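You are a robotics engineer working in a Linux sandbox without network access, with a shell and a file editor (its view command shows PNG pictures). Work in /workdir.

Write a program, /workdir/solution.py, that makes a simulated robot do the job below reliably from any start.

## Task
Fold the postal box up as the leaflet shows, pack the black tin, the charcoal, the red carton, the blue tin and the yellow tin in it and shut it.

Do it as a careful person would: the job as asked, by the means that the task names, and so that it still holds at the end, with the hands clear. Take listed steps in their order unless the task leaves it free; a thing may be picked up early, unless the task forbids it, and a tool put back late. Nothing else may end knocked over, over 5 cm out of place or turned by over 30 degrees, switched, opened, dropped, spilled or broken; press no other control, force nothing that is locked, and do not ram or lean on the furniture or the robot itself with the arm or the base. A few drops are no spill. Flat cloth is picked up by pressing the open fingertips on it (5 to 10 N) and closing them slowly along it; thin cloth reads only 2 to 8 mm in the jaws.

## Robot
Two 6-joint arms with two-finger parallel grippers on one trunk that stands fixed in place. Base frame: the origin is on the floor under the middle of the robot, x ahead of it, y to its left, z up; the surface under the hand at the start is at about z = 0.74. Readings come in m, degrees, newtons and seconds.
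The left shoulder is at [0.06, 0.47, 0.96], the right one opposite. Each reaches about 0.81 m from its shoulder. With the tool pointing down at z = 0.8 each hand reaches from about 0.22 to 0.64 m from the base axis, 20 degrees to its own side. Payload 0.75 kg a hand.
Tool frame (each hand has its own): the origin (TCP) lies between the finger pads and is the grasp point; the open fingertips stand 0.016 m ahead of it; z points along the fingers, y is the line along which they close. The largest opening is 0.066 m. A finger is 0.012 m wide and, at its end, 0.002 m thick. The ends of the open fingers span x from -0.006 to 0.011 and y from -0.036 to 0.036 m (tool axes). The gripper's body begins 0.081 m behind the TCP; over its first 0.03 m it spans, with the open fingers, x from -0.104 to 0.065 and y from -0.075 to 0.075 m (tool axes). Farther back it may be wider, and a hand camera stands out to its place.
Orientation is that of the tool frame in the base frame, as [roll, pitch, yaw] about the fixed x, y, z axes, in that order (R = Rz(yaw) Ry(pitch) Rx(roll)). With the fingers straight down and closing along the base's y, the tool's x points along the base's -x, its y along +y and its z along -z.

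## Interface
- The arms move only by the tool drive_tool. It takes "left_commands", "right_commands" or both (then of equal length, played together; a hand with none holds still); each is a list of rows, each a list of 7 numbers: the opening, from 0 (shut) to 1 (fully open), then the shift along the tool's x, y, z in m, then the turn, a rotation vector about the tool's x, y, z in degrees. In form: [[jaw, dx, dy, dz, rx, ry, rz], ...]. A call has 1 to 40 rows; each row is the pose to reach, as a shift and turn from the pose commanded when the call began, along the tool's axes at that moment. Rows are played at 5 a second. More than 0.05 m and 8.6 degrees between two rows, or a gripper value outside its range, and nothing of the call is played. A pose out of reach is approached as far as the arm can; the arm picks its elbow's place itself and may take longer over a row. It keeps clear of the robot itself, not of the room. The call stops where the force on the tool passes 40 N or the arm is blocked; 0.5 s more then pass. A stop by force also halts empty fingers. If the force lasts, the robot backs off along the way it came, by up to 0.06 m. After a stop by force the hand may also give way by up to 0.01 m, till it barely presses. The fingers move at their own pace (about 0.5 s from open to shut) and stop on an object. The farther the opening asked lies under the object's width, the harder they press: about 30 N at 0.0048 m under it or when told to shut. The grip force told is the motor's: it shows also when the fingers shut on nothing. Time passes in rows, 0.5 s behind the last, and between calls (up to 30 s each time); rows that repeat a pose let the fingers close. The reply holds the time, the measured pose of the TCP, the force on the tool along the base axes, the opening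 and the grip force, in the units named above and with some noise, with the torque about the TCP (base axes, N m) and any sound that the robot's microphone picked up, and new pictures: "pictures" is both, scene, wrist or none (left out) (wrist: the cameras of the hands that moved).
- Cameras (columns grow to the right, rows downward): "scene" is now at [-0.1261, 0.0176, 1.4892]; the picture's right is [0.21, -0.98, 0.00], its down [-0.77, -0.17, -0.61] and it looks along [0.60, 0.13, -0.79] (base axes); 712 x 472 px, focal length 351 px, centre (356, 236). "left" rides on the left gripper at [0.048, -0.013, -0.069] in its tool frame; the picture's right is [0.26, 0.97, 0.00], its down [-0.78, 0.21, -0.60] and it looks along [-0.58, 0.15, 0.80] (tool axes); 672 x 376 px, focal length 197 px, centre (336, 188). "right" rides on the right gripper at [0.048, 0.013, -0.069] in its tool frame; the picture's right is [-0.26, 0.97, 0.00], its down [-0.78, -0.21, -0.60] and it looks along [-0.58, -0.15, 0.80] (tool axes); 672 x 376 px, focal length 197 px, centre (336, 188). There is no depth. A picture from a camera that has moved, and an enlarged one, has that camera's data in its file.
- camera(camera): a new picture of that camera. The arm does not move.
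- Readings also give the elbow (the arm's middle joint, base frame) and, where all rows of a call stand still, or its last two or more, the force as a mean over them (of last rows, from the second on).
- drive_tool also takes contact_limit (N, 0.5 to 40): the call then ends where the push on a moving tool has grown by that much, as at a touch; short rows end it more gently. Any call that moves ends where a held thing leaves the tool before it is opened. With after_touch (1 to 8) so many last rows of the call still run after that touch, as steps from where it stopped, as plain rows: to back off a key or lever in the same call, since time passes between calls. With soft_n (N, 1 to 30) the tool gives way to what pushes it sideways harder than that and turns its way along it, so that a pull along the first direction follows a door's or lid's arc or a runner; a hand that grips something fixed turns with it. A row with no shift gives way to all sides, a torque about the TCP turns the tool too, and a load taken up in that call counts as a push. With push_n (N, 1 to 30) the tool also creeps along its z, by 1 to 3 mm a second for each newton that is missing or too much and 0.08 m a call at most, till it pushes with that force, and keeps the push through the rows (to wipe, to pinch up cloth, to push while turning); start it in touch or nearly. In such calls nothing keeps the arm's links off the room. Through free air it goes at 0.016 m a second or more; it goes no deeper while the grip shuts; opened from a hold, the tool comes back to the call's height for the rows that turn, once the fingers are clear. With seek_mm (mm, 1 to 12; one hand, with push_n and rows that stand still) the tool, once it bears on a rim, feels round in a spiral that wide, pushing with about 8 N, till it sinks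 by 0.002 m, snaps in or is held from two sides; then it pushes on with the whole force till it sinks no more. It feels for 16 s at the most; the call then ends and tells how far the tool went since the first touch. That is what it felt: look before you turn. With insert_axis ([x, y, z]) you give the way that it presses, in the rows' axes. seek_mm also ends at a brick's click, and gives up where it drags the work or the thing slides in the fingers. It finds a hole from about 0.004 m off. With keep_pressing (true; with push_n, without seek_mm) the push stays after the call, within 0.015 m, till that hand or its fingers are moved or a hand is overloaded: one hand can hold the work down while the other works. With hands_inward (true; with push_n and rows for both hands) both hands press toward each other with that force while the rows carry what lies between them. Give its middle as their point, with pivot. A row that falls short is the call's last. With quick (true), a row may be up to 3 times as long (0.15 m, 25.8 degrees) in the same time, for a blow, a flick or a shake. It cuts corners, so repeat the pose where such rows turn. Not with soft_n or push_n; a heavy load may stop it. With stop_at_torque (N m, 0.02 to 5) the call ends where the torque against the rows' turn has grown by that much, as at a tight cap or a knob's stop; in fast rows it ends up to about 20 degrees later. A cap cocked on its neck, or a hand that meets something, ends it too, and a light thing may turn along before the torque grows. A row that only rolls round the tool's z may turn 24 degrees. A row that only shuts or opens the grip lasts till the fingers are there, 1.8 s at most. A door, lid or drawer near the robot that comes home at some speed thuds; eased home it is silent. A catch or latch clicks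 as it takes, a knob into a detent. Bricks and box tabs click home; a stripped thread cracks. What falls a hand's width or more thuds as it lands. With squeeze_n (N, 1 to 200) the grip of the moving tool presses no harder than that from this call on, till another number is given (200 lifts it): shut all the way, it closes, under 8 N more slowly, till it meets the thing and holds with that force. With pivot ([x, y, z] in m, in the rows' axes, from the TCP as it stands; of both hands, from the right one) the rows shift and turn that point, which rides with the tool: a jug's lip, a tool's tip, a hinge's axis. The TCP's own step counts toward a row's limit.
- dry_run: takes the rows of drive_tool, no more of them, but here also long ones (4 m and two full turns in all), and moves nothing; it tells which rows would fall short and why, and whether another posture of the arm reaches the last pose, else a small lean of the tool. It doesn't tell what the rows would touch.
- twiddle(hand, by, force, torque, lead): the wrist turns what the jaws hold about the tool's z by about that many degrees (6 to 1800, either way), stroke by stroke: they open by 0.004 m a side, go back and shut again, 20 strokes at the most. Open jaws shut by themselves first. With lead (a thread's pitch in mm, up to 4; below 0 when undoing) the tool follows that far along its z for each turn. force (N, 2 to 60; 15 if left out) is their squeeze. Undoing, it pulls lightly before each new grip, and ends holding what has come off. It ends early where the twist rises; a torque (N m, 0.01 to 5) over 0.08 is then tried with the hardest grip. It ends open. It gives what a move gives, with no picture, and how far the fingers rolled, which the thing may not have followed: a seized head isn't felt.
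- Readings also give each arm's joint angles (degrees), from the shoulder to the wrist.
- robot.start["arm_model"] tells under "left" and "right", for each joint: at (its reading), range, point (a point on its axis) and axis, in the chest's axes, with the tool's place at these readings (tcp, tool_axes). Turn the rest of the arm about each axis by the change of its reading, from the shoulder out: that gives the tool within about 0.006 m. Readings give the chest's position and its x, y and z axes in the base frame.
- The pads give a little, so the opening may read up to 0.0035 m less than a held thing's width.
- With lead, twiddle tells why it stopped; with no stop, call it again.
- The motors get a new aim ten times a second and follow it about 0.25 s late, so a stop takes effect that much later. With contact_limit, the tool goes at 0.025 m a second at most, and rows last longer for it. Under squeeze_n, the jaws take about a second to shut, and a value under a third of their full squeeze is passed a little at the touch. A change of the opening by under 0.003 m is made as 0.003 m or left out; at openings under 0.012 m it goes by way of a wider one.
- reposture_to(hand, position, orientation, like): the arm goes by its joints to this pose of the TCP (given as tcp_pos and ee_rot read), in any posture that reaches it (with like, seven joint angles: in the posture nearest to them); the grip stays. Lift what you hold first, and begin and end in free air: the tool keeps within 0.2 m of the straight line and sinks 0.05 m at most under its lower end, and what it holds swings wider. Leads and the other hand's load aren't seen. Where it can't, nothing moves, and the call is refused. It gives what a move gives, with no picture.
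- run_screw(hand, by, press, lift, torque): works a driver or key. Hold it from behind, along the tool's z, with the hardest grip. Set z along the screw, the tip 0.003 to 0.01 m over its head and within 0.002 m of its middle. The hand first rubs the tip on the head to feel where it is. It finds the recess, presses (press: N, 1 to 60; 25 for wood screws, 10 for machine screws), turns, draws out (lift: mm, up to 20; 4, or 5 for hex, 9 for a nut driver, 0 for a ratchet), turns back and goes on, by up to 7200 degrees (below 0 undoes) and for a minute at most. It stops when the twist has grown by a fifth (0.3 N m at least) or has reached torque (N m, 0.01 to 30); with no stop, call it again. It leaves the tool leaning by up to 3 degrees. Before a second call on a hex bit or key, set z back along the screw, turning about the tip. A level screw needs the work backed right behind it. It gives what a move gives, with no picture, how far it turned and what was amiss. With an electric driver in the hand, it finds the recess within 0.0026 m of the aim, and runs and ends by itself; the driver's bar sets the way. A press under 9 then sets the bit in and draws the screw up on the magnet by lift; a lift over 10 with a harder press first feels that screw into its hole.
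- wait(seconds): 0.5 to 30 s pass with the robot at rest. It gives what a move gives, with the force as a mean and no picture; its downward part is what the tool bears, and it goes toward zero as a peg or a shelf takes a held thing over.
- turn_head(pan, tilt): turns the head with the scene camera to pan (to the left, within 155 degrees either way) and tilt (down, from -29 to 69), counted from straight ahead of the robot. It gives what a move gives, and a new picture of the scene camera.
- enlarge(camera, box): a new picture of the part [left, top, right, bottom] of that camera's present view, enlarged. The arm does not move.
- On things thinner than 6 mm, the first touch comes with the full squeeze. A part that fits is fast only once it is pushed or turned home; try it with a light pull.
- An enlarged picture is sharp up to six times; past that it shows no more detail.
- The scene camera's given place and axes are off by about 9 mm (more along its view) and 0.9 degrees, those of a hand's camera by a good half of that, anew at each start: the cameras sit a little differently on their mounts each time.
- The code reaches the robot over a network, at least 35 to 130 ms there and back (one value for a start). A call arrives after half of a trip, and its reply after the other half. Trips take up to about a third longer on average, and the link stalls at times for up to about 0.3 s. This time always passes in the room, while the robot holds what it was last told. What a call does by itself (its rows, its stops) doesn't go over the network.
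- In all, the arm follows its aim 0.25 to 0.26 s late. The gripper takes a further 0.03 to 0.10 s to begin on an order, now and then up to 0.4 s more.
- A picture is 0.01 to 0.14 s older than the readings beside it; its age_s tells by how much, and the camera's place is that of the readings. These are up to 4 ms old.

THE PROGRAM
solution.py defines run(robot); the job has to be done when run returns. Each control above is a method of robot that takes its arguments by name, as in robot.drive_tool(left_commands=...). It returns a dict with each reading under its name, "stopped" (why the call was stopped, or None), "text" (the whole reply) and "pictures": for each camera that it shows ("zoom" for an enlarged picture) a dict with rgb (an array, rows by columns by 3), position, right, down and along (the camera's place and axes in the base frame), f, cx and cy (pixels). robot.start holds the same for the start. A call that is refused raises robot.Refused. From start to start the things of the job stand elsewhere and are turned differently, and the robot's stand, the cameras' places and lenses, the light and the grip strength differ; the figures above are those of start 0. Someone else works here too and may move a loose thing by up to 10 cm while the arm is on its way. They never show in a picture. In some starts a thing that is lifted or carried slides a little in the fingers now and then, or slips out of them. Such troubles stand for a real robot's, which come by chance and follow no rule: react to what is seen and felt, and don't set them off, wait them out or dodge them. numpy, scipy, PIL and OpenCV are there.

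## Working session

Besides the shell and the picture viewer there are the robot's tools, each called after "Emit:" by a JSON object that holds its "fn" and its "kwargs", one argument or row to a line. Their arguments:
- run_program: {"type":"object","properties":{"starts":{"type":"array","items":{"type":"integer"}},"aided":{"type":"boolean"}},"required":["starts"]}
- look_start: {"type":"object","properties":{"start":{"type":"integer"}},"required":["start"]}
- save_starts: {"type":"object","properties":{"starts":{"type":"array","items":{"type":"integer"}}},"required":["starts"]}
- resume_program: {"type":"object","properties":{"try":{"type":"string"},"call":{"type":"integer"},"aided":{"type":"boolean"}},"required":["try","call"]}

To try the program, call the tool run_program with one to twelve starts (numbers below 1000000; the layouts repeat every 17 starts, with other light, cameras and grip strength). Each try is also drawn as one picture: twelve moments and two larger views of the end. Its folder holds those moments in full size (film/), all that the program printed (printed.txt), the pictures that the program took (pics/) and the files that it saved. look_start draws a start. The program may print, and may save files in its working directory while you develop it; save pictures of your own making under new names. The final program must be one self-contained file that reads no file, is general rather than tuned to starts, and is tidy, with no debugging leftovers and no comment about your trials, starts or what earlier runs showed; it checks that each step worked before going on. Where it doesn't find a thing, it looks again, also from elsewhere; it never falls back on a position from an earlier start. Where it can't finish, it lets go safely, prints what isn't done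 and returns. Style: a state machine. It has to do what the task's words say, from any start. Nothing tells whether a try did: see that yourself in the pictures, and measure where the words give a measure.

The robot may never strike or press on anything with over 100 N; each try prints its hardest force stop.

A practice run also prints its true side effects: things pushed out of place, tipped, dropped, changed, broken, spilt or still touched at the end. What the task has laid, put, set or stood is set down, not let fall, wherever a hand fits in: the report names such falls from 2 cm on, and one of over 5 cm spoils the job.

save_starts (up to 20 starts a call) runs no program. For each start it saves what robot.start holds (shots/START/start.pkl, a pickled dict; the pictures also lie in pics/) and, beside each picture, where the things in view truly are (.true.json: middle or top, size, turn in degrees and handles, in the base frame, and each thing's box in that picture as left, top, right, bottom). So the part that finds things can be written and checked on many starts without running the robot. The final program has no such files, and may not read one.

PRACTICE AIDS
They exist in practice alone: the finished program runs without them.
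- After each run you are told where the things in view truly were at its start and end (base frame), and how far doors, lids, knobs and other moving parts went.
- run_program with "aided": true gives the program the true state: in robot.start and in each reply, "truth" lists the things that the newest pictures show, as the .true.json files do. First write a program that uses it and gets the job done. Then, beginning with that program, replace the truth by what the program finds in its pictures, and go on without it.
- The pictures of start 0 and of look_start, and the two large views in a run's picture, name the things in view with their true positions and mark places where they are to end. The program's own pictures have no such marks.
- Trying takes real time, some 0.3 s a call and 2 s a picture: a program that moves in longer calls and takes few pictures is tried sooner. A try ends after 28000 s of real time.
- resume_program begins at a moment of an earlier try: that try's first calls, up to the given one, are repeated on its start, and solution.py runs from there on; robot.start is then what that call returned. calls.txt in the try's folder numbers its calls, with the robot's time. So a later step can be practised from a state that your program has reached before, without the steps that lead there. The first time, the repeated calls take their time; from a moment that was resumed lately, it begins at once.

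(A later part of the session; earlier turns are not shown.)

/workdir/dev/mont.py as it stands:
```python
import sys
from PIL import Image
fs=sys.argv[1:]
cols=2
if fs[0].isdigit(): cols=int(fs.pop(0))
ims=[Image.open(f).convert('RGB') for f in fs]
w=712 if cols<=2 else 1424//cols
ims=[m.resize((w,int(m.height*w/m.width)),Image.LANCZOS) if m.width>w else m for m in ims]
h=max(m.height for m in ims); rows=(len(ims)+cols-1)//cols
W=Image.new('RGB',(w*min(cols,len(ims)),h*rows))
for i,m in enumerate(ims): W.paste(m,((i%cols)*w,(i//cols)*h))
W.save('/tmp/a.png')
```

Emit:
{"fn": "run_program", "kwargs": {
  "starts": [204,205,206,207,208,209,210,211,212,213]
}}

```text
start 204: the program ran to its end; ended at 1074 s after 575 calls; force stops 0; side effects: none; picture: runs/104_start204/film.png
truly, at the start (base frame, m): postal box middle [0.397, -0.122, 0.741], turned 153.0 degrees; black tin middle [0.518, 0.158, 0.758], turned -79.0 degrees; postal box inside top [0.397, -0.123, 0.743], turned 153.0 degrees; charcoal middle [0.443, 0.153, 0.758], turned -87.0 degrees; red carton middle [0.378, 0.149, 0.757], turned -93.0 degrees; blue tin middle [0.311, 0.18, 0.758], turned -86.0 degrees; yellow tin middle [0.286, 0.108, 0.758], turned -86.0 degrees; postal box right side middle [0.289, -0.068, 0.741], turned to 0.0 degrees (shut 90.0, open 0.0); postal box back wall middle [0.35, -0.216, 0.741], turned to -0.0 degrees (shut 90.0, open 0.0); postal box right back ear middle [0.243, -0.162, 0.741], turned to 0.0 degrees (shut 90.0, open 0.0); postal box front wall middle [0.445, -0.027, 0.741], turned to -0.0 degrees (shut 90.0, open 0.0); postal box right front ear middle [0.338, 0.028, 0.741], turned to -0.0 degrees (shut 90.0, open 0.0); postal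 box wall top middle [0.457, -0.003, 0.741], turned to -0.0 degrees (shut 90.0, open 0.0); postal box left side middle [0.505, -0.176, 0.741], turned to 0.0 degrees (shut 90.0, open 0.0); postal box inner wall middle [0.469, 0.022, 0.741], turned to 0.0 degrees (shut 90.0, open 0.0); postal box left back ear middle [0.458, -0.27, 0.741], turned to 0.0 degrees (shut 90.0, open 0.0)
truly, at the end (base frame, m): postal box middle [0.363, -0.048, 0.741], turned -172.0 degrees; black tin middle [0.367, -0.076, 0.753], turned -83.0 degrees; postal box inside top [0.363, -0.049, 0.743], turned -172.0 degrees; charcoal middle [0.427, -0.064, 0.753], turned -83.0 degrees; red carton middle [0.315, -0.083, 0.752], turned -82.0 degrees; blue tin middle [0.368, -0.008, 0.753], turned -78.0 degrees; yellow tin middle [0.313, -0.014, 0.753], turned -78.0 degrees; ledge peg middle [0.284, 0.49, 0.747], turned -90.0 degrees; folded yellow painting shirt middle [0.41, -0.625, 0.771], turned -89.0 degrees; wing nut middle [0.285, 0.542, 0.749], turned -90.0 degrees; top rail middle [0.3, 0.35, 0.746], turned -90.0 degrees; folded yellow painting shirt middle [0.42, -0.621, 0.75], turned -91.0 degrees; wing nut middle [0.285, 0.608, 0.749], turned -90.0 degrees; easel foot middle [0.45, 0.42, 0.766], turned -90.0 degrees; weighted easel sole middle [0.435, 0.575, 0.754], turned -90.0 degrees; easel upright middle [0.456, 0.363, 0.749], turned -90.0 degrees
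truly, parts that move: postal box right side turns from 90 (shut) to 0 (open) degrees: 0 at the start, -0.5 to 149.9 on the way, 89.7 at the end; postal box back wall turns from 90 (shut) to 0 (open) degrees: -0 at the start, -0.9 to 90.5 on the way, 87.4 at the end; postal box right back ear turns from 90 (shut) to 0 (open) degrees: 0 at the start, -35.3 to 154.7 on the way, 89.8 at the end; postal box front wall turns from 90 (shut) to 0 (open) degrees: -0 at the start, -1.9 to 90.5 on the way, 89.4 at the end; postal box right front ear turns from 90 (shut) to 0 (open) degrees: -0 at the start, -34 to 146.2 on the way, 89.6 at the end; postal box wall top turns from 90 (shut) to 0 (open) degrees: -0 at the start, -0.3 to 96.9 on the way, 93.6 at the end; postal box left side turns from 90 (shut) to 0 (open) degrees: 0 at the start, -0.6 to 149.3 on the way, 90 at the end; postal box inner wall turns from 90 (shut) to 0 (open) degrees: 0 at the start, 0 to 111.1 on the way, 85.6 at the end

start 205: the program ran to its end; ended at 1093 s after 619 calls; force stops 0; side effects: none; picture: runs/104_start205/film.png
truly, at the start (base frame, m): postal box middle [0.39, -0.136, 0.741], turned 177.0 degrees; black tin middle [0.525, 0.187, 0.758], turned -83.0 degrees; postal box inside top [0.39, -0.138, 0.743], turned 177.0 degrees; charcoal middle [0.45, 0.187, 0.758], turned -90.0 degrees; red carton middle [0.385, 0.186, 0.757], turned -97.0 degrees; blue tin middle [0.32, 0.222, 0.758], turned -90.0 degrees; yellow tin middle [0.29, 0.152, 0.758], turned -90.0 degrees; postal box front wall middle [0.396, -0.031, 0.741], turned to -0.0 degrees (shut 90.0, open 0.0); postal box wall top middle [0.398, -0.003, 0.741], turned to -0.0 degrees (shut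 90.0, open 0.0); postal box right front ear middle [0.276, -0.022, 0.741], turned to -0.0 degrees (shut 90.0, open 0.0); postal box inner wall middle [0.399, 0.024, 0.741], turned to 0.0 degrees (shut 90.0, open 0.0); postal box right side middle [0.269, -0.129, 0.741], turned to 0.0 degrees (shut 90.0, open 0.0); order board middle [0.405, 0.187, 0.744], turned -90.0 degrees; postal box left front ear middle [0.516, -0.036, 0.741], turned to -0.0 degrees (shut 90.0, open 0.0); postal box left side middle [0.51, -0.143, 0.741], turned to 0.0 degrees (shut 90.0, open 0.0); postal box back wall middle [0.384, -0.242, 0.741], turned to -0.0 degrees (shut 90.0, open 0.0)
truly, at the end (base frame, m): postal box middle [0.358, -0.04, 0.741], turned -174.0 degrees; black tin middle [0.36, -0.068, 0.753], turned -84.0 degrees; postal box inside top [0.358, -0.041, 0.743], turned -174.0 degrees; charcoal middle [0.416, -0.056, 0.753], turned -84.0 degrees; red carton middle [0.307, -0.072, 0.752], turned -85.0 degrees; blue tin middle [0.363, 0.007, 0.753], turned -84.0 degrees; yellow tin middle [0.307, 0.0, 0.753], turned -84.0 degrees; folded yellow painting shirt middle [0.41, -0.575, 0.771], turned -89.0 degrees; top rail middle [0.3, 0.4, 0.746], turned -90.0 degrees; ledge peg middle [0.284, 0.54, 0.747], turned -90.0 degrees; folded yellow painting shirt middle [0.42, -0.571, 0.75], turned -91.0 degrees; wing nut middle [0.285, 0.592, 0.749], turned -90.0 degrees; easel foot middle [0.45, 0.47, 0.766], turned -90.0 degrees; easel upright middle [0.456, 0.413, 0.749], turned -90.0 degrees; picture ledge middle [0.455, 0.322, 0.748], turned 0.0 degrees; ledge peg middle [0.284, 0.71, 0.747], turned -90.0 degrees
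truly, parts that move: postal box front wall turns from 90 (shut) to 0 (open) degrees: -0 at the start, -1.7 to 90.5 on the way, 89.4 at the end; postal box wall top turns from 90 (shut) to 0 (open) degrees: -0 at the start, -0.2 to 97 on the way, 93.9 at the end; postal box right front ear turns from 90 (shut) to 0 (open) degrees: -0 at the start, -35 to 148 on the way, 89.6 at the end; postal box inner wall turns from 90 (shut) to 0 (open) degrees: 0 at the start, 0 to 108.5 on the way, 85.2 at the end; postal box right side turns from 90 (shut) to 0 (open) degrees: 0 at the start, -0.8 to 150.1 on the way, 89.8 at the end; postal box left front ear turns from 90 (shut) to 0 (open) degrees: -0 at the start, -35.5 to 145.8 on the way, 89.6 at the end; postal box left side turns from 90 (shut) to 0 (open) degrees: 0 at the start, -0.6 to 150.3 on the way, 90.3 at the end; postal box back wall turns from 90 (shut) to 0 (open) degrees: -0 at the start, -1.4 to 90.5 on the way, 87.4 at the end
setback: found no flat box
setback: found no flat box

start 206: the program ran to its end; ended at 1105 s after 599 calls; force stops 0; side effects: none; picture: runs/104_start206/film.png
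truly, at the start (base frame, m): postal box middle [0.443, -0.089, 0.741], turned -180.0 degrees; black tin middle [0.576, 0.196, 0.758], turned -84.0 degrees; postal box inside top [0.443, -0.091, 0.743], turned -180.0 degrees; charcoal middle [0.501, 0.197, 0.758], turned -91.0 degrees; red carton middle [0.436, 0.198, 0.757], turned -98.0 degrees; blue tin middle [0.371, 0.235, 0.758], turned -91.0 degrees; yellow tin middle [0.34, 0.165, 0.758], turned -91.0 degrees; order board middle [0.456, 0.198, 0.744], turned -91.0 degrees; postal box right side middle [0.323, -0.09, 0.741], turned to 0.0 degrees (shut 90.0, open 0.0); postal box right front ear middle [0.322, 0.017, 0.741], turned to -0.0 degrees (shut 90.0, open 0.0); picture ledge middle [0.505, 0.322, 0.748], turned 0.0 degrees; postal box right back ear middle [0.324, -0.195, 0.741], turned to 0.0 degrees (shut 90.0, open 0.0); postal box front wall middle [0.442, 0.017, 0.741], turned to -0.0 degrees (shut 90.0, open 0.0); postal box inner wall middle [0.442, 0.071, 0.741], turned to 0.0 degrees (shut 90.0, open 0.0); postal box wall top middle [0.442, 0.044, 0.741], turned to -0.0 degrees (shut 90.0, open 0.0); postal box back wall middle [0.444, -0.195, 0.741], turned to -0.0 degrees (shut 90.0, open 0.0)
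truly, at the end (base frame, m): postal box middle [0.366, -0.053, 0.741], turned -173.0 degrees; black tin middle [0.37, -0.085, 0.753], turned -83.0 degrees; postal box inside top [0.366, -0.055, 0.743], turned -173.0 degrees; charcoal middle [0.43, -0.072, 0.753], turned -83.0 degrees; red carton middle [0.315, -0.089, 0.752], turned -82.0 degrees; blue tin middle [0.371, -0.01, 0.753], turned -84.0 degrees; yellow tin middle [0.316, -0.018, 0.753], turned -84.0 degrees; ledge peg middle [0.334, 0.54, 0.747], turned -90.0 degrees; top rail middle [0.35, 0.4, 0.746], turned -90.0 degrees; wing nut middle [0.335, 0.592, 0.749], turned -90.0 degrees; folded yellow painting shirt middle [0.46, -0.579, 0.771], turned -86.0 degrees; folded yellow painting shirt middle [0.472, -0.572, 0.75], turned -89.0 degrees; easel foot middle [0.5, 0.47, 0.766], turned -90.0 degrees; wing nut middle [0.335, 0.658, 0.749], turned -90.0 degrees; easel upright middle [0.506, 0.413, 0.749], turned -90.0 degrees; weighted easel sole middle [0.485, 0.625, 0.754], turned -90.0 degrees
truly, parts that move: postal box right side turns from 90 (shut) to 0 (open) degrees: 0 at the start, -0.5 to 149.7 on the way, 89.9 at the end; postal box right front ear turns from 90 (shut) to 0 (open) degrees: -0 at the start, -33.3 to 147.1 on the way, 89.6 at the end; postal box right back ear turns from 90 (shut) to 0 (open) degrees: 0 at the start, -34.7 to 154.2 on the way, 89.6 at the end; postal box front wall turns from 90 (shut) to 0 (open) degrees: -0 at the start, -2.4 to 90.5 on the way, 89.4 at the end; postal box inner wall turns from 90 (shut) to 0 (open) degrees: 0 at the start, 0 to 108.6 on the way, 85.4 at the end; postal box wall top turns from 90 (shut) to 0 (open) degrees: -0 at the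 start, -0.3 to 97.6 on the way, 93.8 at the end; postal box back wall turns from 90 (shut) to 0 (open) degrees: -0 at the start, -0.8 to 90.5 on the way, 87.4 at the end; postal box lid flap turns from 90 (shut) to 0 (open) degrees: 0 at the start, -14.4 to 118.3 on the way, 86.3 at the end
setback: reposture_to was refused: it found no way there; nothing moved
setback: something is in the way under the left hand
setback: something is in the way under the left hand

start 207: the program ran to its end; ended at 1258 s after 685 calls; force stops 0; side effects: none; picture: runs/104_start207/film.png
truly, at the start (base frame, m): postal box middle [0.441, -0.193, 0.742], turned -150.0 degrees; black tin middle [0.546, 0.134, 0.758], turned -84.0 degrees; postal box inside top [0.442, -0.195, 0.743], turned -150.0 degrees; charcoal middle [0.471, 0.135, 0.758], turned -91.0 degrees; red carton middle [0.406, 0.135, 0.757], turned -98.0 degrees; blue tin middle [0.342, 0.172, 0.758], turned -91.0 degrees; yellow tin middle [0.311, 0.103, 0.758], turned -91.0 degrees; order board middle [0.426, 0.135, 0.744], turned -91.0 degrees; postal box wall top middle [0.373, -0.079, 0.742], turned to 0.0 degrees (shut 90.0, open 0.0); postal box front wall middle [0.387, -0.102, 0.742], turned to -0.0 degrees (shut 90.0, open 0.0); postal box right front ear middle [0.283, -0.162, 0.742], turned to -0.0 degrees (shut 90.0, open 0.0); postal box inner wall middle [0.36, -0.055, 0.742], turned to 0.0 degrees (shut 90.0, open 0.0); picture ledge middle [0.505, 0.272, 0.748], turned 0.0 degrees; top rail middle [0.35, 0.35, 0.746], turned -90.0 degrees; postal box right side middle [0.337, -0.255, 0.742], turned to -0.0 degrees (shut 90.0, open 0.0); easel upright middle [0.505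, 0.363, 0.749], turned -90.0 degrees
truly, at the end (base frame, m): postal box middle [0.352, -0.054, 0.741], turned -172.0 degrees; black tin middle [0.356, -0.082, 0.753], turned -82.0 degrees; postal box inside top [0.353, -0.056, 0.743], turned -172.0 degrees; charcoal middle [0.412, -0.071, 0.753], turned -82.0 degrees; red carton middle [0.303, -0.09, 0.752], turned -82.0 degrees; blue tin middle [0.358, -0.013, 0.753], turned -91.0 degrees; yellow tin middle [0.302, -0.02, 0.753], turned -82.0 degrees; ledge peg middle [0.333, 0.49, 0.747], turned -90.0 degrees; wing nut middle [0.335, 0.542, 0.749], turned -90.0 degrees; top rail middle [0.35, 0.35, 0.746], turned -90.0 degrees; wing nut middle [0.335, 0.608, 0.749], turned -90.0 degrees; folded yellow painting shirt middle [0.46, -0.625, 0.771], turned -89.0 degrees; folded yellow painting shirt middle [0.47, -0.62, 0.75], turned -91.0 degrees; easel foot middle [0.5, 0.42, 0.766], turned -90.0 degrees; ledge peg middle [0.333, 0.66, 0.747], turned -90.0 degrees; weighted easel sole middle [0.485, 0.575, 0.754], turned -90.0 degrees
truly, parts that move: postal box wall top turns from 90 (shut) to 0 (open) degrees: 0 at the start, -0.3 to 97.6 on the way, 90 at the end; postal box front wall turns from 90 (shut) to 0 (open) degrees: -0 at the start, -1.9 to 90.6 on the way, 89.4 at the end; postal box right front ear turns from 90 (shut) to 0 (open) degrees: -0 at the start, -31.5 to 146.7 on the way, 89.6 at the end; postal box inner wall turns from 90 (shut) to 0 (open) degrees: 0 at the start, 0 to 111.8 on the way, 89.1 at the end; postal box right side turns from 90 (shut) to 0 (open) degrees: -0 at the start, -0.8 to 149.3 on the way, 89.6 at the end; postal box right lid wing turns from 90 (shut) to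 0 (open) degrees: 0 at the start, -0.5 to 152 on the way, 89.8 at the end; postal box left front ear turns from 90 (shut) to 0 (open) degrees: -0 at the start, -36.7 to 145.8 on the way, 89.6 at the end; postal box left back ear turns from 90 (shut) to 0 (open) degrees: 0 at the start, -37.8 to 153 on the way, 89.5 at the end
setback: the tabs did not go into their slots
setback: the fingers missed the blue tin

start 208: the program ran to its end; ended at 1026 s after 551 calls; force stops 0; side effects: none; picture: runs/104_start208/film.png
truly, at the start (base frame, m): postal box middle [0.423, -0.18, 0.741], turned -170.0 degrees; black tin middle [0.571, 0.11, 0.758], turned -80.0 degrees; postal box inside top [0.424, -0.181, 0.743], turned -170.0 degrees; charcoal middle [0.496, 0.106, 0.758], turned -88.0 degrees; red carton middle [0.431, 0.103, 0.757], turned -94.0 degrees; blue tin middle [0.365, 0.137, 0.758], turned -87.0 degrees; yellow tin middle [0.338, 0.065, 0.758], turned -87.0 degrees; postal box right front ear middle [0.286, -0.095, 0.741], turned to -0.0 degrees (shut 90.0, open 0.0); postal box front wall middle [0.405, -0.076, 0.741], turned to -0.0 degrees (shut 90.0, open 0.0); postal box wall top middle [0.4, -0.049, 0.741], turned to -0.0 degrees (shut 90.0, open 0.0); postal box right side middle [0.305, -0.201, 0.741], turned to 0.0 degrees (shut 90.0, open 0.0); postal box inner wall middle [0.395, -0.022, 0.741], turned to -0.0 degrees (shut 90.0, open 0.0); postal box left front ear middle [0.523, -0.053, 0.741], turned to -0.0 degrees (shut 90.0, open 0.0); postal box right back ear middle [0.323, -0.305, 0.741], turned to 0.0 degrees (shut 90.0, open 0.0); postal box back wall middle [0.442, -0.284, 0.741], turned to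 -0.0 degrees (shut 90.0, open 0.0); postal box left side middle [0.542, -0.159, 0.741], turned to 0.0 degrees (shut 90.0, open 0.0)
truly, at the end (base frame, m): postal box middle [0.361, -0.058, 0.741], turned -175.0 degrees; black tin middle [0.363, -0.086, 0.753], turned -85.0 degrees; postal box inside top [0.361, -0.059, 0.743], turned -175.0 degrees; charcoal middle [0.42, -0.078, 0.753], turned -84.0 degrees; red carton middle [0.309, -0.09, 0.752], turned -85.0 degrees; blue tin middle [0.367, -0.017, 0.753], turned -82.0 degrees; yellow tin middle [0.311, -0.023, 0.753], turned -82.0 degrees; ledge peg middle [0.334, 0.49, 0.747], turned -90.0 degrees; wing nut middle [0.335, 0.542, 0.749], turned -90.0 degrees; top rail middle [0.35, 0.35, 0.746], turned -90.0 degrees; wing nut middle [0.335, 0.608, 0.749], turned -90.0 degrees; folded yellow painting shirt middle [0.46, -0.625, 0.771], turned -89.0 degrees; folded yellow painting shirt middle [0.47, -0.621, 0.75], turned -91.0 degrees; easel foot middle [0.5, 0.42, 0.766], turned -90.0 degrees; ledge peg middle [0.334, 0.66, 0.747], turned -90.0 degrees; weighted easel sole middle [0.485, 0.575, 0.754], turned -90.0 degrees
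truly, parts that move: postal box right front ear turns from 90 (shut) to 0 (open) degrees: -0 at the start, -36.5 to 146.7 on the way, 89.6 at the end; postal box front wall turns from 90 (shut) to 0 (open) degrees: -0 at the start, -1.3 to 90.5 on the way, 89.4 at the end; postal box wall top turns from 90 (shut) to 0 (open) degrees: -0 at the start, -0.3 to 96.7 on the way, 93.9 at the end; postal box right side turns from 90 (shut) to 0 (open) degrees: 0 at the start, -0.2 to 150.5 on the way, 90.6 at the end; postal box inner wall turns from 90 (shut) to 0 (open) degrees: -0 at the start, -0 to 109.7 on the way, 85.2 at the end; postal box left front ear turns from 90 (shut) to 0 (open) degrees: -0 at the start, -40.2 to 145.4 on the way, 89.6 at the end; postal box right back ear turns from 90 (shut) to 0 (open) degrees: 0 at the start, -37.6 to 154.4 on the way, 89.6 at the end; postal box back wall turns from 90 (shut) to 0 (open) degrees: -0 at the start, -1.1 to 90.5 on the way, 87.3 at the end

start 209: the program ran to its end; ended at 1010 s after 558 calls; force stops 0; side effects: none; picture: runs/104_start209/film.png
truly, at the start (base frame, m): postal box middle [0.385, -0.185, 0.741], turned 172.0 degrees; black tin middle [0.53, 0.088, 0.758], turned -81.0 degrees; postal box inside top [0.385, -0.186, 0.743], turned 172.0 degrees; charcoal middle [0.455, 0.085, 0.758], turned -88.0 degrees; red carton middle [0.39, 0.083, 0.757], turned -95.0 degrees; blue tin middle [0.324, 0.116, 0.758], turned -88.0 degrees; yellow tin middle [0.296, 0.045, 0.758], turned -88.0 degrees; postal box front wall middle [0.399, -0.08, 0.741], turned to -0.0 degrees (shut 90.0, open 0.0); postal box wall top middle [0.403, -0.053, 0.741], turned to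 -0.0 degrees (shut 90.0, open 0.0); postal box inner wall middle [0.406, -0.026, 0.741], turned to -0.0 degrees (shut 90.0, open 0.0); postal box left side middle [0.505, -0.201, 0.741], turned to 0.0 degrees (shut 90.0, open 0.0); postal box right side middle [0.265, -0.169, 0.741], turned to 0.0 degrees (shut 90.0, open 0.0); postal box left front ear middle [0.519, -0.094, 0.741], turned to -0.0 degrees (shut 90.0, open 0.0); postal box right front ear middle [0.28, -0.062, 0.741], turned to -0.0 degrees (shut 90.0, open 0.0); postal box back wall middle [0.371, -0.29, 0.741], turned to -0.0 degrees (shut 90.0, open 0.0); postal box left back ear middle [0.49, -0.305, 0.741], turned to 0.0 degrees (shut 90.0, open 0.0)
truly, at the end (base frame, m): postal box middle [0.358, -0.08, 0.741], turned -174.0 degrees; black tin middle [0.359, -0.11, 0.753], turned -85.0 degrees; postal box inside top [0.358, -0.082, 0.743], turned -174.0 degrees; charcoal middle [0.421, -0.098, 0.753], turned -84.0 degrees; red carton middle [0.307, -0.116, 0.752], turned -84.0 degrees; blue tin middle [0.364, -0.04, 0.753], turned -81.0 degrees; yellow tin middle [0.308, -0.043, 0.753], turned -82.0 degrees; ledge peg middle [0.284, 0.44, 0.747], turned -90.0 degrees; wing nut middle [0.285, 0.492, 0.749], turned -90.0 degrees; wing nut middle [0.285, 0.558, 0.749], turned -90.0 degrees; folded yellow painting shirt middle [0.41, -0.675, 0.771], turned -89.0 degrees; folded yellow painting shirt middle [0.42, -0.671, 0.75], turned -91.0 degrees; weighted easel sole middle [0.435, 0.525, 0.754], turned -90.0 degrees; ledge peg middle [0.284, 0.61, 0.747], turned -90.0 degrees; top rail middle [0.3, 0.3, 0.746], turned -90.0 degrees; easel foot middle [0.45, 0.37, 0.766], turned -90.0 degrees
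truly, parts that move: postal box front wall turns from 90 (shut) to 0 (open) degrees: -0 at the start, -2.2 to 90.5 on the way, 89.4 at the end; postal box wall top turns from 90 (shut) to 0 (open) degrees: -0 at the start, -0.2 to 97.4 on the way, 94.5 at the end; postal box inner wall turns from 90 (shut) to 0 (open) degrees: -0 at the start, -0 to 109.6 on the way, 84.6 at the end; postal box left side turns from 90 (shut) to 0 (open) degrees: 0 at the start, -0.7 to 151 on the way, 90.4 at the end; postal box right side turns from 90 (shut) to 0 (open) degrees: 0 at the start, -0.9 to 148.3 on the way, 90.1 at the end; postal box left front ear turns from 90 (shut) to 0 (open) degrees: -0 at the start, -38.3 to 145.3 on the way, 89.6 at the end; postal box right front ear turns from 90 (shut) to 0 (open) degrees: -0 at the start, -27.8 to 147 on the way, 89.6 at the end; postal box back wall turns from 90 (shut) to 0 (open) degrees: -0 at the start, -0.8 to 90.5 on the way, 87.4 at the end

start 210: the program ran to its end; ended at 1069 s after 577 calls; force stops 0; side effects: none; picture: runs/104_start210/film.png
truly, at the start (base frame, m): postal box middle [0.453, -0.114, 0.741], turned -178.0 degrees; black tin middle [0.543, 0.149, 0.758], turned -82.0 degrees; postal box inside top [0.453, -0.115, 0.743], turned -178.0 degrees; charcoal middle [0.468, 0.147, 0.758], turned -89.0 degrees; red carton middle [0.403, 0.146, 0.757], turned -96.0 degrees; blue tin middle [0.338, 0.181, 0.758], turned -89.0 degrees; yellow tin middle [0.309, 0.11, 0.758], turned -89.0 degrees; order board middle [0.423, 0.146, 0.744], turned -89.0 degrees; postal box right side middle [0.332, -0.119, 0.741], turned to 0.0 degrees (shut 90.0, open 0.0); top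 rail middle [0.35, 0.35, 0.746], turned -90.0 degrees; postal box right back ear middle [0.337, -0.224, 0.741], turned to 0.0 degrees (shut 90.0, open 0.0); postal box right front ear middle [0.328, -0.011, 0.741], turned to -0.0 degrees (shut 90.0, open 0.0); picture ledge middle [0.505, 0.272, 0.748], turned 0.0 degrees; postal box back wall middle [0.457, -0.219, 0.741], turned to -0.0 degrees (shut 90.0, open 0.0); postal box front wall middle [0.448, -0.008, 0.741], turned to -0.0 degrees (shut 90.0, open 0.0); postal box inner wall middle [0.446, 0.046, 0.741], turned to 0.0 degrees (shut 90.0, open 0.0)
truly, at the end (base frame, m): postal box middle [0.35, -0.04, 0.741], turned -174.0 degrees; black tin middle [0.353, -0.07, 0.753], turned -85.0 degrees; postal box inside top [0.35, -0.042, 0.743], turned -174.0 degrees; charcoal middle [0.411, -0.061, 0.753], turned -85.0 degrees; red carton middle [0.3, -0.076, 0.752], turned -85.0 degrees; blue tin middle [0.357, 0.001, 0.753], turned -83.0 degrees; yellow tin middle [0.3, -0.003, 0.753], turned -83.0 degrees; ledge peg middle [0.333, 0.49, 0.747], turned -90.0 degrees; wing nut middle [0.335, 0.542, 0.749], turned -90.0 degrees; top rail middle [0.35, 0.35, 0.746], turned -90.0 degrees; folded yellow painting shirt middle [0.46, -0.625, 0.771], turned -89.0 degrees; wing nut middle [0.335, 0.608, 0.749], turned -90.0 degrees; folded yellow painting shirt middle [0.47, -0.62, 0.75], turned -91.0 degrees; ledge peg middle [0.333, 0.66, 0.747], turned -90.0 degrees; easel foot middle [0.5, 0.42, 0.766], turned -90.0 degrees; weighted easel sole middle [0.485, 0.575, 0.754], turned -90.0 degrees
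truly, parts that move: postal box right side turns from 90 (shut) to 0 (open) degrees: 0 at the start, -0.5 to 152.3 on the way, 90.3 at the end; postal box right back ear turns from 90 (shut) to 0 (open) degrees: 0 at the start, -44 to 154.6 on the way, 90 at the end; postal box right front ear turns from 90 (shut) to 0 (open) degrees: -0 at the start, -43.2 to 147.4 on the way, 89.6 at the end; postal box back wall turns from 90 (shut) to 0 (open) degrees: -0 at the start, -1.1 to 90.5 on the way, 87.3 at the end; postal box front wall turns from 90 (shut) to 0 (open) degrees: -0 at the start, -1.9 to 90.5 on the way, 89.4 at the end; postal box inner wall turns from 90 (shut) to 0 (open) degrees: 0 at the start, 0 to 109.1 on the way, 85.2 at the end; postal box lid flap turns from 90 (shut) to 0 (open) degrees: 0 at the start, -18 to 118.6 on the way, 86.9 at the end; postal box wall top turns from 90 (shut) to 0 (open) degrees: -0 at the start, -0.3 to 96.9 on the way, 94 at the end

start 211: the program ran to its end; ended at 1119 s after 588 calls; force stops 0; side effects: none; picture: runs/104_start211/film.png
truly, at the start (base frame, m): postal box middle [0.452, -0.181, 0.741], turned 162.0 degrees; black tin middle [0.55, 0.144, 0.758], turned -78.0 degrees; postal box inside top [0.451, -0.182, 0.743], turned 162.0 degrees; charcoal middle [0.475, 0.138, 0.758], turned -86.0 degrees; red carton middle [0.41, 0.132, 0.757], turned -92.0 degrees; blue tin middle [0.343, 0.162, 0.758], turned -85.0 degrees; yellow tin middle [0.319, 0.09, 0.758], turned -85.0 degrees; postal box right side middle [0.337, -0.143, 0.741], turned to 0.0 degrees (shut 90.0, open 0.0); postal box right front ear middle [0.37, -0.041, 0.741], turned to -0.0 degrees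 (shut 90.0, open 0.0); order board middle [0.43, 0.134, 0.744], turned -85.0 degrees; postal box front wall middle [0.484, -0.08, 0.741], turned to -0.0 degrees (shut 90.0, open 0.0); postal box right back ear middle [0.305, -0.244, 0.741], turned to 0.0 degrees (shut 90.0, open 0.0); postal box wall top middle [0.493, -0.054, 0.741], turned to -0.0 degrees (shut 90.0, open 0.0); postal box inner wall middle [0.501, -0.029, 0.741], turned to 0.0 degrees (shut 90.0, open 0.0); picture ledge middle [0.505, 0.272, 0.748], turned 0.0 degrees; postal box back wall middle [0.419, -0.281, 0.741], turned to -0.0 degrees (shut 90.0, open 0.0)
truly, at the end (base frame, m): postal box middle [0.352, -0.046, 0.741], turned -175.0 degrees; black tin middle [0.354, -0.074, 0.753], turned -85.0 degrees; postal box inside top [0.352, -0.048, 0.743], turned -175.0 degrees; charcoal middle [0.412, -0.065, 0.753], turned -84.0 degrees; red carton middle [0.301, -0.077, 0.752], turned -84.0 degrees; blue tin middle [0.358, -0.003, 0.753], turned -70.0 degrees; yellow tin middle [0.303, -0.011, 0.753], turned -79.0 degrees; ledge peg middle [0.333, 0.49, 0.747], turned -90.0 degrees; wing nut middle [0.335, 0.542, 0.749], turned -90.0 degrees; top rail middle [0.35, 0.35, 0.746], turned -90.0 degrees; folded yellow painting shirt middle [0.46, -0.625, 0.771], turned -89.0 degrees; wing nut middle [0.335, 0.608, 0.749], turned -90.0 degrees; folded yellow painting shirt middle [0.47, -0.62, 0.75], turned -91.0 degrees; easel foot middle [0.5, 0.42, 0.766], turned -90.0 degrees; ledge peg middle [0.333, 0.66, 0.747], turned -90.0 degrees; weighted easel sole middle [0.485, 0.575, 0.754], turned -90.0 degrees
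truly, parts that move: postal box right side turns from 90 (shut) to 0 (open) degrees: 0 at the start, -0.2 to 150.9 on the way, 89.8 at the end; postal box right front ear turns from 90 (shut) to 0 (open) degrees: -0 at the start, -37.6 to 146.9 on the way, 89.6 at the end; postal box front wall turns from 90 (shut) to 0 (open) degrees: -0 at the start, -1.2 to 90.5 on the way, 89.4 at the end; postal box right back ear turns from 90 (shut) to 0 (open) degrees: 0 at the start, -38.7 to 153.2 on the way, 90 at the end; postal box wall top turns from 90 (shut) to 0 (open) degrees: -0 at the start, -0.3 to 97.4 on the way, 93.3 at the end; postal box inner wall turns from 90 (shut) to 0 (open) degrees: 0 at the start, 0 to 110.3 on the way, 85.9 at the end; postal box back wall turns from 90 (shut) to 0 (open) degrees: -0 at the start, -1 to 90.5 on the way, 87.4 at the end; postal box lid flap turns from 90 (shut) to 0 (open) degrees: 0 at the start, -19.1 to 118.4 on the way, 86.5 at the end
setback: it slipped from the fingers

start 212: the program ran to its end; ended at 1067 s after 606 calls; force stops 0; side effects: none; picture: runs/104_start212/film.png
truly, at the start (base frame, m): postal box middle [0.499, -0.282, 0.741], turned -158.0 degrees; black tin middle [0.599, 0.057, 0.758], turned -83.0 degrees; postal box inside top [0.5, -0.283, 0.743], turned -158.0 degrees; charcoal middle [0.524, 0.058, 0.758], turned -91.0 degrees; red carton middle [0.459, 0.058, 0.757], turned -97.0 degrees; blue tin middle [0.394, 0.094, 0.758], turned -90.0 degrees; yellow tin middle [0.364, 0.024, 0.758], turned -90.0 degrees; postal box right front ear middle [0.347, -0.227, 0.741], turned to -0.0 degrees (shut 90.0, open 0.0); postal box right side middle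 [0.387, -0.327, 0.741], turned to 0.0 degrees (shut 90.0, open 0.0); postal box front wall middle [0.459, -0.184, 0.741], turned to -0.0 degrees (shut 90.0, open 0.0); postal box wall top middle [0.449, -0.158, 0.741], turned to -0.0 degrees (shut 90.0, open 0.0); postal box inner wall middle [0.439, -0.133, 0.741], turned to 0.0 degrees (shut 90.0, open 0.0); order board middle [0.479, 0.058, 0.744], turned -90.0 degrees; postal box right back ear middle [0.427, -0.425, 0.741], turned to 0.0 degrees (shut 90.0, open 0.0); top rail middle [0.4, 0.25, 0.746], turned -90.0 degrees; postal box left front ear middle [0.57, -0.137, 0.741], turned to -0.0 degrees (shut 90.0, open 0.0)
truly, at the end (base frame, m): postal box middle [0.393, -0.103, 0.741], turned -180.0 degrees; black tin middle [0.394, -0.128, 0.753], turned -88.0 degrees; charcoal middle [0.454, -0.123, 0.753], turned -91.0 degrees; red carton middle [0.338, -0.129, 0.752], turned -90.0 degrees; blue tin middle [0.405, -0.06, 0.753], turned -90.0 degrees; yellow tin middle [0.349, -0.059, 0.753], turned -93.0 degrees; wing nut middle [0.385, 0.442, 0.749], turned -90.0 degrees; wing nut middle [0.385, 0.508, 0.749], turned -90.0 degrees; ledge peg middle [0.383, 0.39, 0.747], turned -90.0 degrees; ledge peg middle [0.383, 0.56, 0.747], turned -90.0 degrees; picture clamp middle [0.388, 0.633, 0.749], turned -90.0 degrees; top rail middle [0.4, 0.25, 0.746], turned -90.0 degrees; weighted easel sole middle [0.535, 0.475, 0.754], turned -90.0 degrees; folded yellow painting shirt middle [0.51, -0.724, 0.771], turned -89.0 degrees; mast knob middle [0.357, 0.715, 0.748], turned -90.0 degrees; folded yellow painting shirt middle [0.52, -0.72, 0.75], turned -91.0 degrees
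truly, parts that move: postal box right front ear turns from 90 (shut) to 0 (open) degrees: -0 at the start, -32 to 146.5 on the way, 89.6 at the end; postal box right side turns from 90 (shut) to 0 (open) degrees: 0 at the start, -0.6 to 149.4 on the way, 89.8 at the end; postal box front wall turns from 90 (shut) to 0 (open) degrees: -0 at the start, -2 to 90.5 on the way, 89.4 at the end; postal box wall top turns from 90 (shut) to 0 (open) degrees: -0 at the start, -0.3 to 97.2 on the way, 93 at the end; postal box inner wall turns from 90 (shut) to 0 (open) degrees: 0 at the start, 0 to 111.3 on the way, 86.2 at the end; postal box right back ear turns from 90 (shut) to 0 (open) degrees: 0 at the start, -33.3 to 154.4 on the way, 89.4 at the end; postal box left front ear turns from 90 (shut) to 0 (open) degrees: -0 at the start, -36.2 to 145.8 on the way, 89.6 at the end; postal box right lid wing turns from 90 (shut) to 0 (open) degrees: 0 at the start, 0 to 152.9 on the way, 89.7 at the end

start 213: the program ran to its end; ended at 1078 s after 572 calls; force stops 0; side effects: none; picture: runs/104_start213/film.png
truly, at the start (base frame, m): postal box middle [0.359, -0.234, 0.741], turned 161.0 degrees; black tin middle [0.529, 0.054, 0.758], turned -78.0 degrees; postal box inside top [0.358, -0.236, 0.743], turned 161.0 degrees; charcoal middle [0.454, 0.047, 0.758], turned -86.0 degrees; red carton middle [0.389, 0.041, 0.757], turned -92.0 degrees; blue tin middle [0.321, 0.072, 0.758], turned -85.0 degrees; yellow tin middle [0.298, -0.001, 0.758], turned -85.0 degrees; order board middle [0.409, 0.043, 0.744], turned -85.0 degrees; postal box front wall middle [0.393, -0.134, 0.741], turned to -0.0 degrees (shut 90.0, open 0.0);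 postal box wall top middle [0.402, -0.109, 0.741], turned to -0.0 degrees (shut 90.0, open 0.0); postal box right side middle [0.245, -0.195, 0.741], turned to 0.0 degrees (shut 90.0, open 0.0); postal box back wall middle [0.324, -0.334, 0.741], turned to -0.0 degrees (shut 90.0, open 0.0); postal box left side middle [0.473, -0.274, 0.741], turned to 0.0 degrees (shut 90.0, open 0.0); picture ledge middle [0.455, 0.172, 0.748], turned 0.0 degrees; postal box inner wall middle [0.411, -0.083, 0.741], turned to -0.0 degrees (shut 90.0, open 0.0); postal box right front ear middle [0.28, -0.093, 0.741], turned to -0.0 degrees (shut 90.0, open 0.0)
truly, at the end (base frame, m): postal box middle [0.368, -0.116, 0.741], turned -174.0 degrees; black tin middle [0.371, -0.147, 0.753], turned -84.0 degrees; postal box inside top [0.369, -0.118, 0.743], turned -174.0 degrees; charcoal middle [0.433, -0.137, 0.753], turned -84.0 degrees; red carton middle [0.317, -0.149, 0.752], turned -85.0 degrees; blue tin middle [0.376, -0.075, 0.753], turned -77.0 degrees; yellow tin middle [0.319, -0.08, 0.753], turned -77.0 degrees; wing nut middle [0.285, 0.442, 0.749], turned -90.0 degrees; wing nut middle [0.285, 0.508, 0.749], turned -90.0 degrees; ledge peg middle [0.283, 0.39, 0.747], turned -90.0 degrees; ledge peg middle [0.283, 0.56, 0.747], turned -90.0 degrees; weighted easel sole middle [0.435, 0.475, 0.754], turned -90.0 degrees; folded yellow painting shirt middle [0.41, -0.725, 0.771], turned -89.0 degrees; picture clamp middle [0.288, 0.633, 0.749], turned -90.0 degrees; folded yellow painting shirt middle [0.42, -0.72, 0.75], turned -91.0 degrees; easel foot middle [0.45, 0.32, 0.766], turned -90.0 degrees
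truly, parts that move: postal box front wall turns from 90 (shut) to 0 (open) degrees: -0 at the start, -2.4 to 90.6 on the way, 89.4 at the end; postal box wall top turns from 90 (shut) to 0 (open) degrees: -0 at the start, -0.3 to 97.1 on the way, 93.3 at the end; postal box right side turns from 90 (shut) to 0 (open) degrees: 0 at the start, -0.9 to 149.5 on the way, 90 at the end; postal box back wall turns from 90 (shut) to 0 (open) degrees: -0 at the start, -1 to 90.5 on the way, 87.4 at the end; postal box left side turns from 90 (shut) to 0 (open) degrees: 0 at the start, -0.1 to 149.4 on the way, 90.1 at the end; postal box inner wall turns from 90 (shut) to 0 (open) degrees: -0 at the start, -0 to 108.5 on the way, 85.8 at the end; postal box right front ear turns from 90 (shut) to 0 (open) degrees: -0 at the start, -32.5 to 146.6 on the way, 89.6 at the end; postal box lid flap turns from 90 (shut) to 0 (open) degrees: 0 at the start, -20 to 118 on the way, 85.5 at the end
```

```bash
cd /workdir && cat dev/ends.sh; bash dev/ends.sh 104
```

```text
#!/bin/bash
# last zoom picture of each try of a run
python3 /workdir/dev/mont.py 4 $(for d in /workdir/runs/$1_*; do ls $d/pics/*_zoom.png | sort -V | tail -1; done); ls -d /workdir/runs/$1_* | xargs -n1 basename | tr '\n' ' '
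104_start204 104_start205 104_start206 104_start207 104_start208 104_start209 104_start210 104_start211 104_start212 104_start213 
```

View /tmp/a.png

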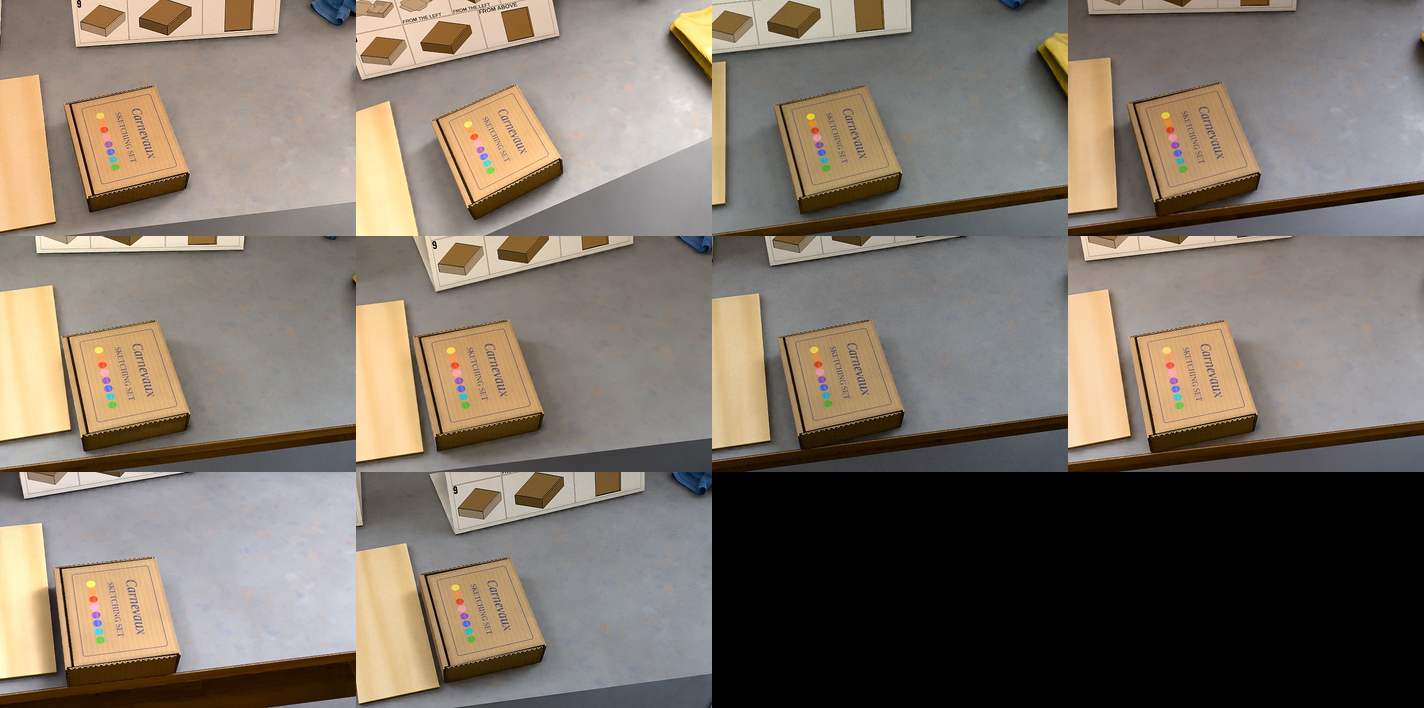

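```bash
cd /workdir && head -30 runs/104_start205/calls.txt | cut -c1-160; ls runs/104_start205/pics | head -50 | tr '\n' ' '; python3 dev/mont.py 3 $(ls runs/104_start205/pics/*.png | sort -V | sed -n 4,12p)
```

```text
1 2.4 s reposture_to
2 4.2 s reposture_to
3 5.4 s turn_head
4 5.9 s enlarge
5 6.4 s enlarge
6 6.6 s camera
7 6.8 s enlarge
8 8.1 s turn_head
9 8.7 s enlarge
10 9.1 s enlarge
11 9.3 s camera
12 9.4 s enlarge
13 11.1 s turn_head
14 11.7 s enlarge
15 12.2 s enlarge
16 12.4 s camera
17 12.5 s enlarge
18 13.4 s reposture_to
19 14.3 s reposture_to
20 15.6 s turn_head
21 16.1 s enlarge
22 16.6 s enlarge
23 16.8 s camera
24 16.9 s enlarge
25 18.3 s turn_head
26 18.8 s enlarge
27 19.2 s enlarge
28 19.4 s camera
29 19.5 s enlarge
30 21.1 s turn_head
000_left.json 000_left.png 000_right.json 000_right.png 000_scene.json 000_scene.png 003_scene.json 003_scene.png 004_zoom.json 004_zoom.png 005_zoom.json 005_zoom.png 006_scene.json 006_scene.png 007_zoom.json 007_zoom.png 008_scene.json 008_scene.png 009_zoom.json 009_zoom.png 010_zoom.json 010_zoom.png 011_scene.json 011_scene.png 012_zoom.json 012_zoom.png 013_scene.json 013_scene.png 014_zoom.json 014_zoom.png 015_zoom.json 015_zoom.png 016_scene.json 016_scene.png 017_zoom.json 017_zoom.png 020_scene.json 020_scene.png 021_zoom.json 021_zoom.png 022_zoom.json 022_zoom.png 023_scene.json 023_scene.png 024_zoom.json 024_zoom.png 025_scene.json 025_scene.png 026_zoom.json 026_zoom.png 
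```

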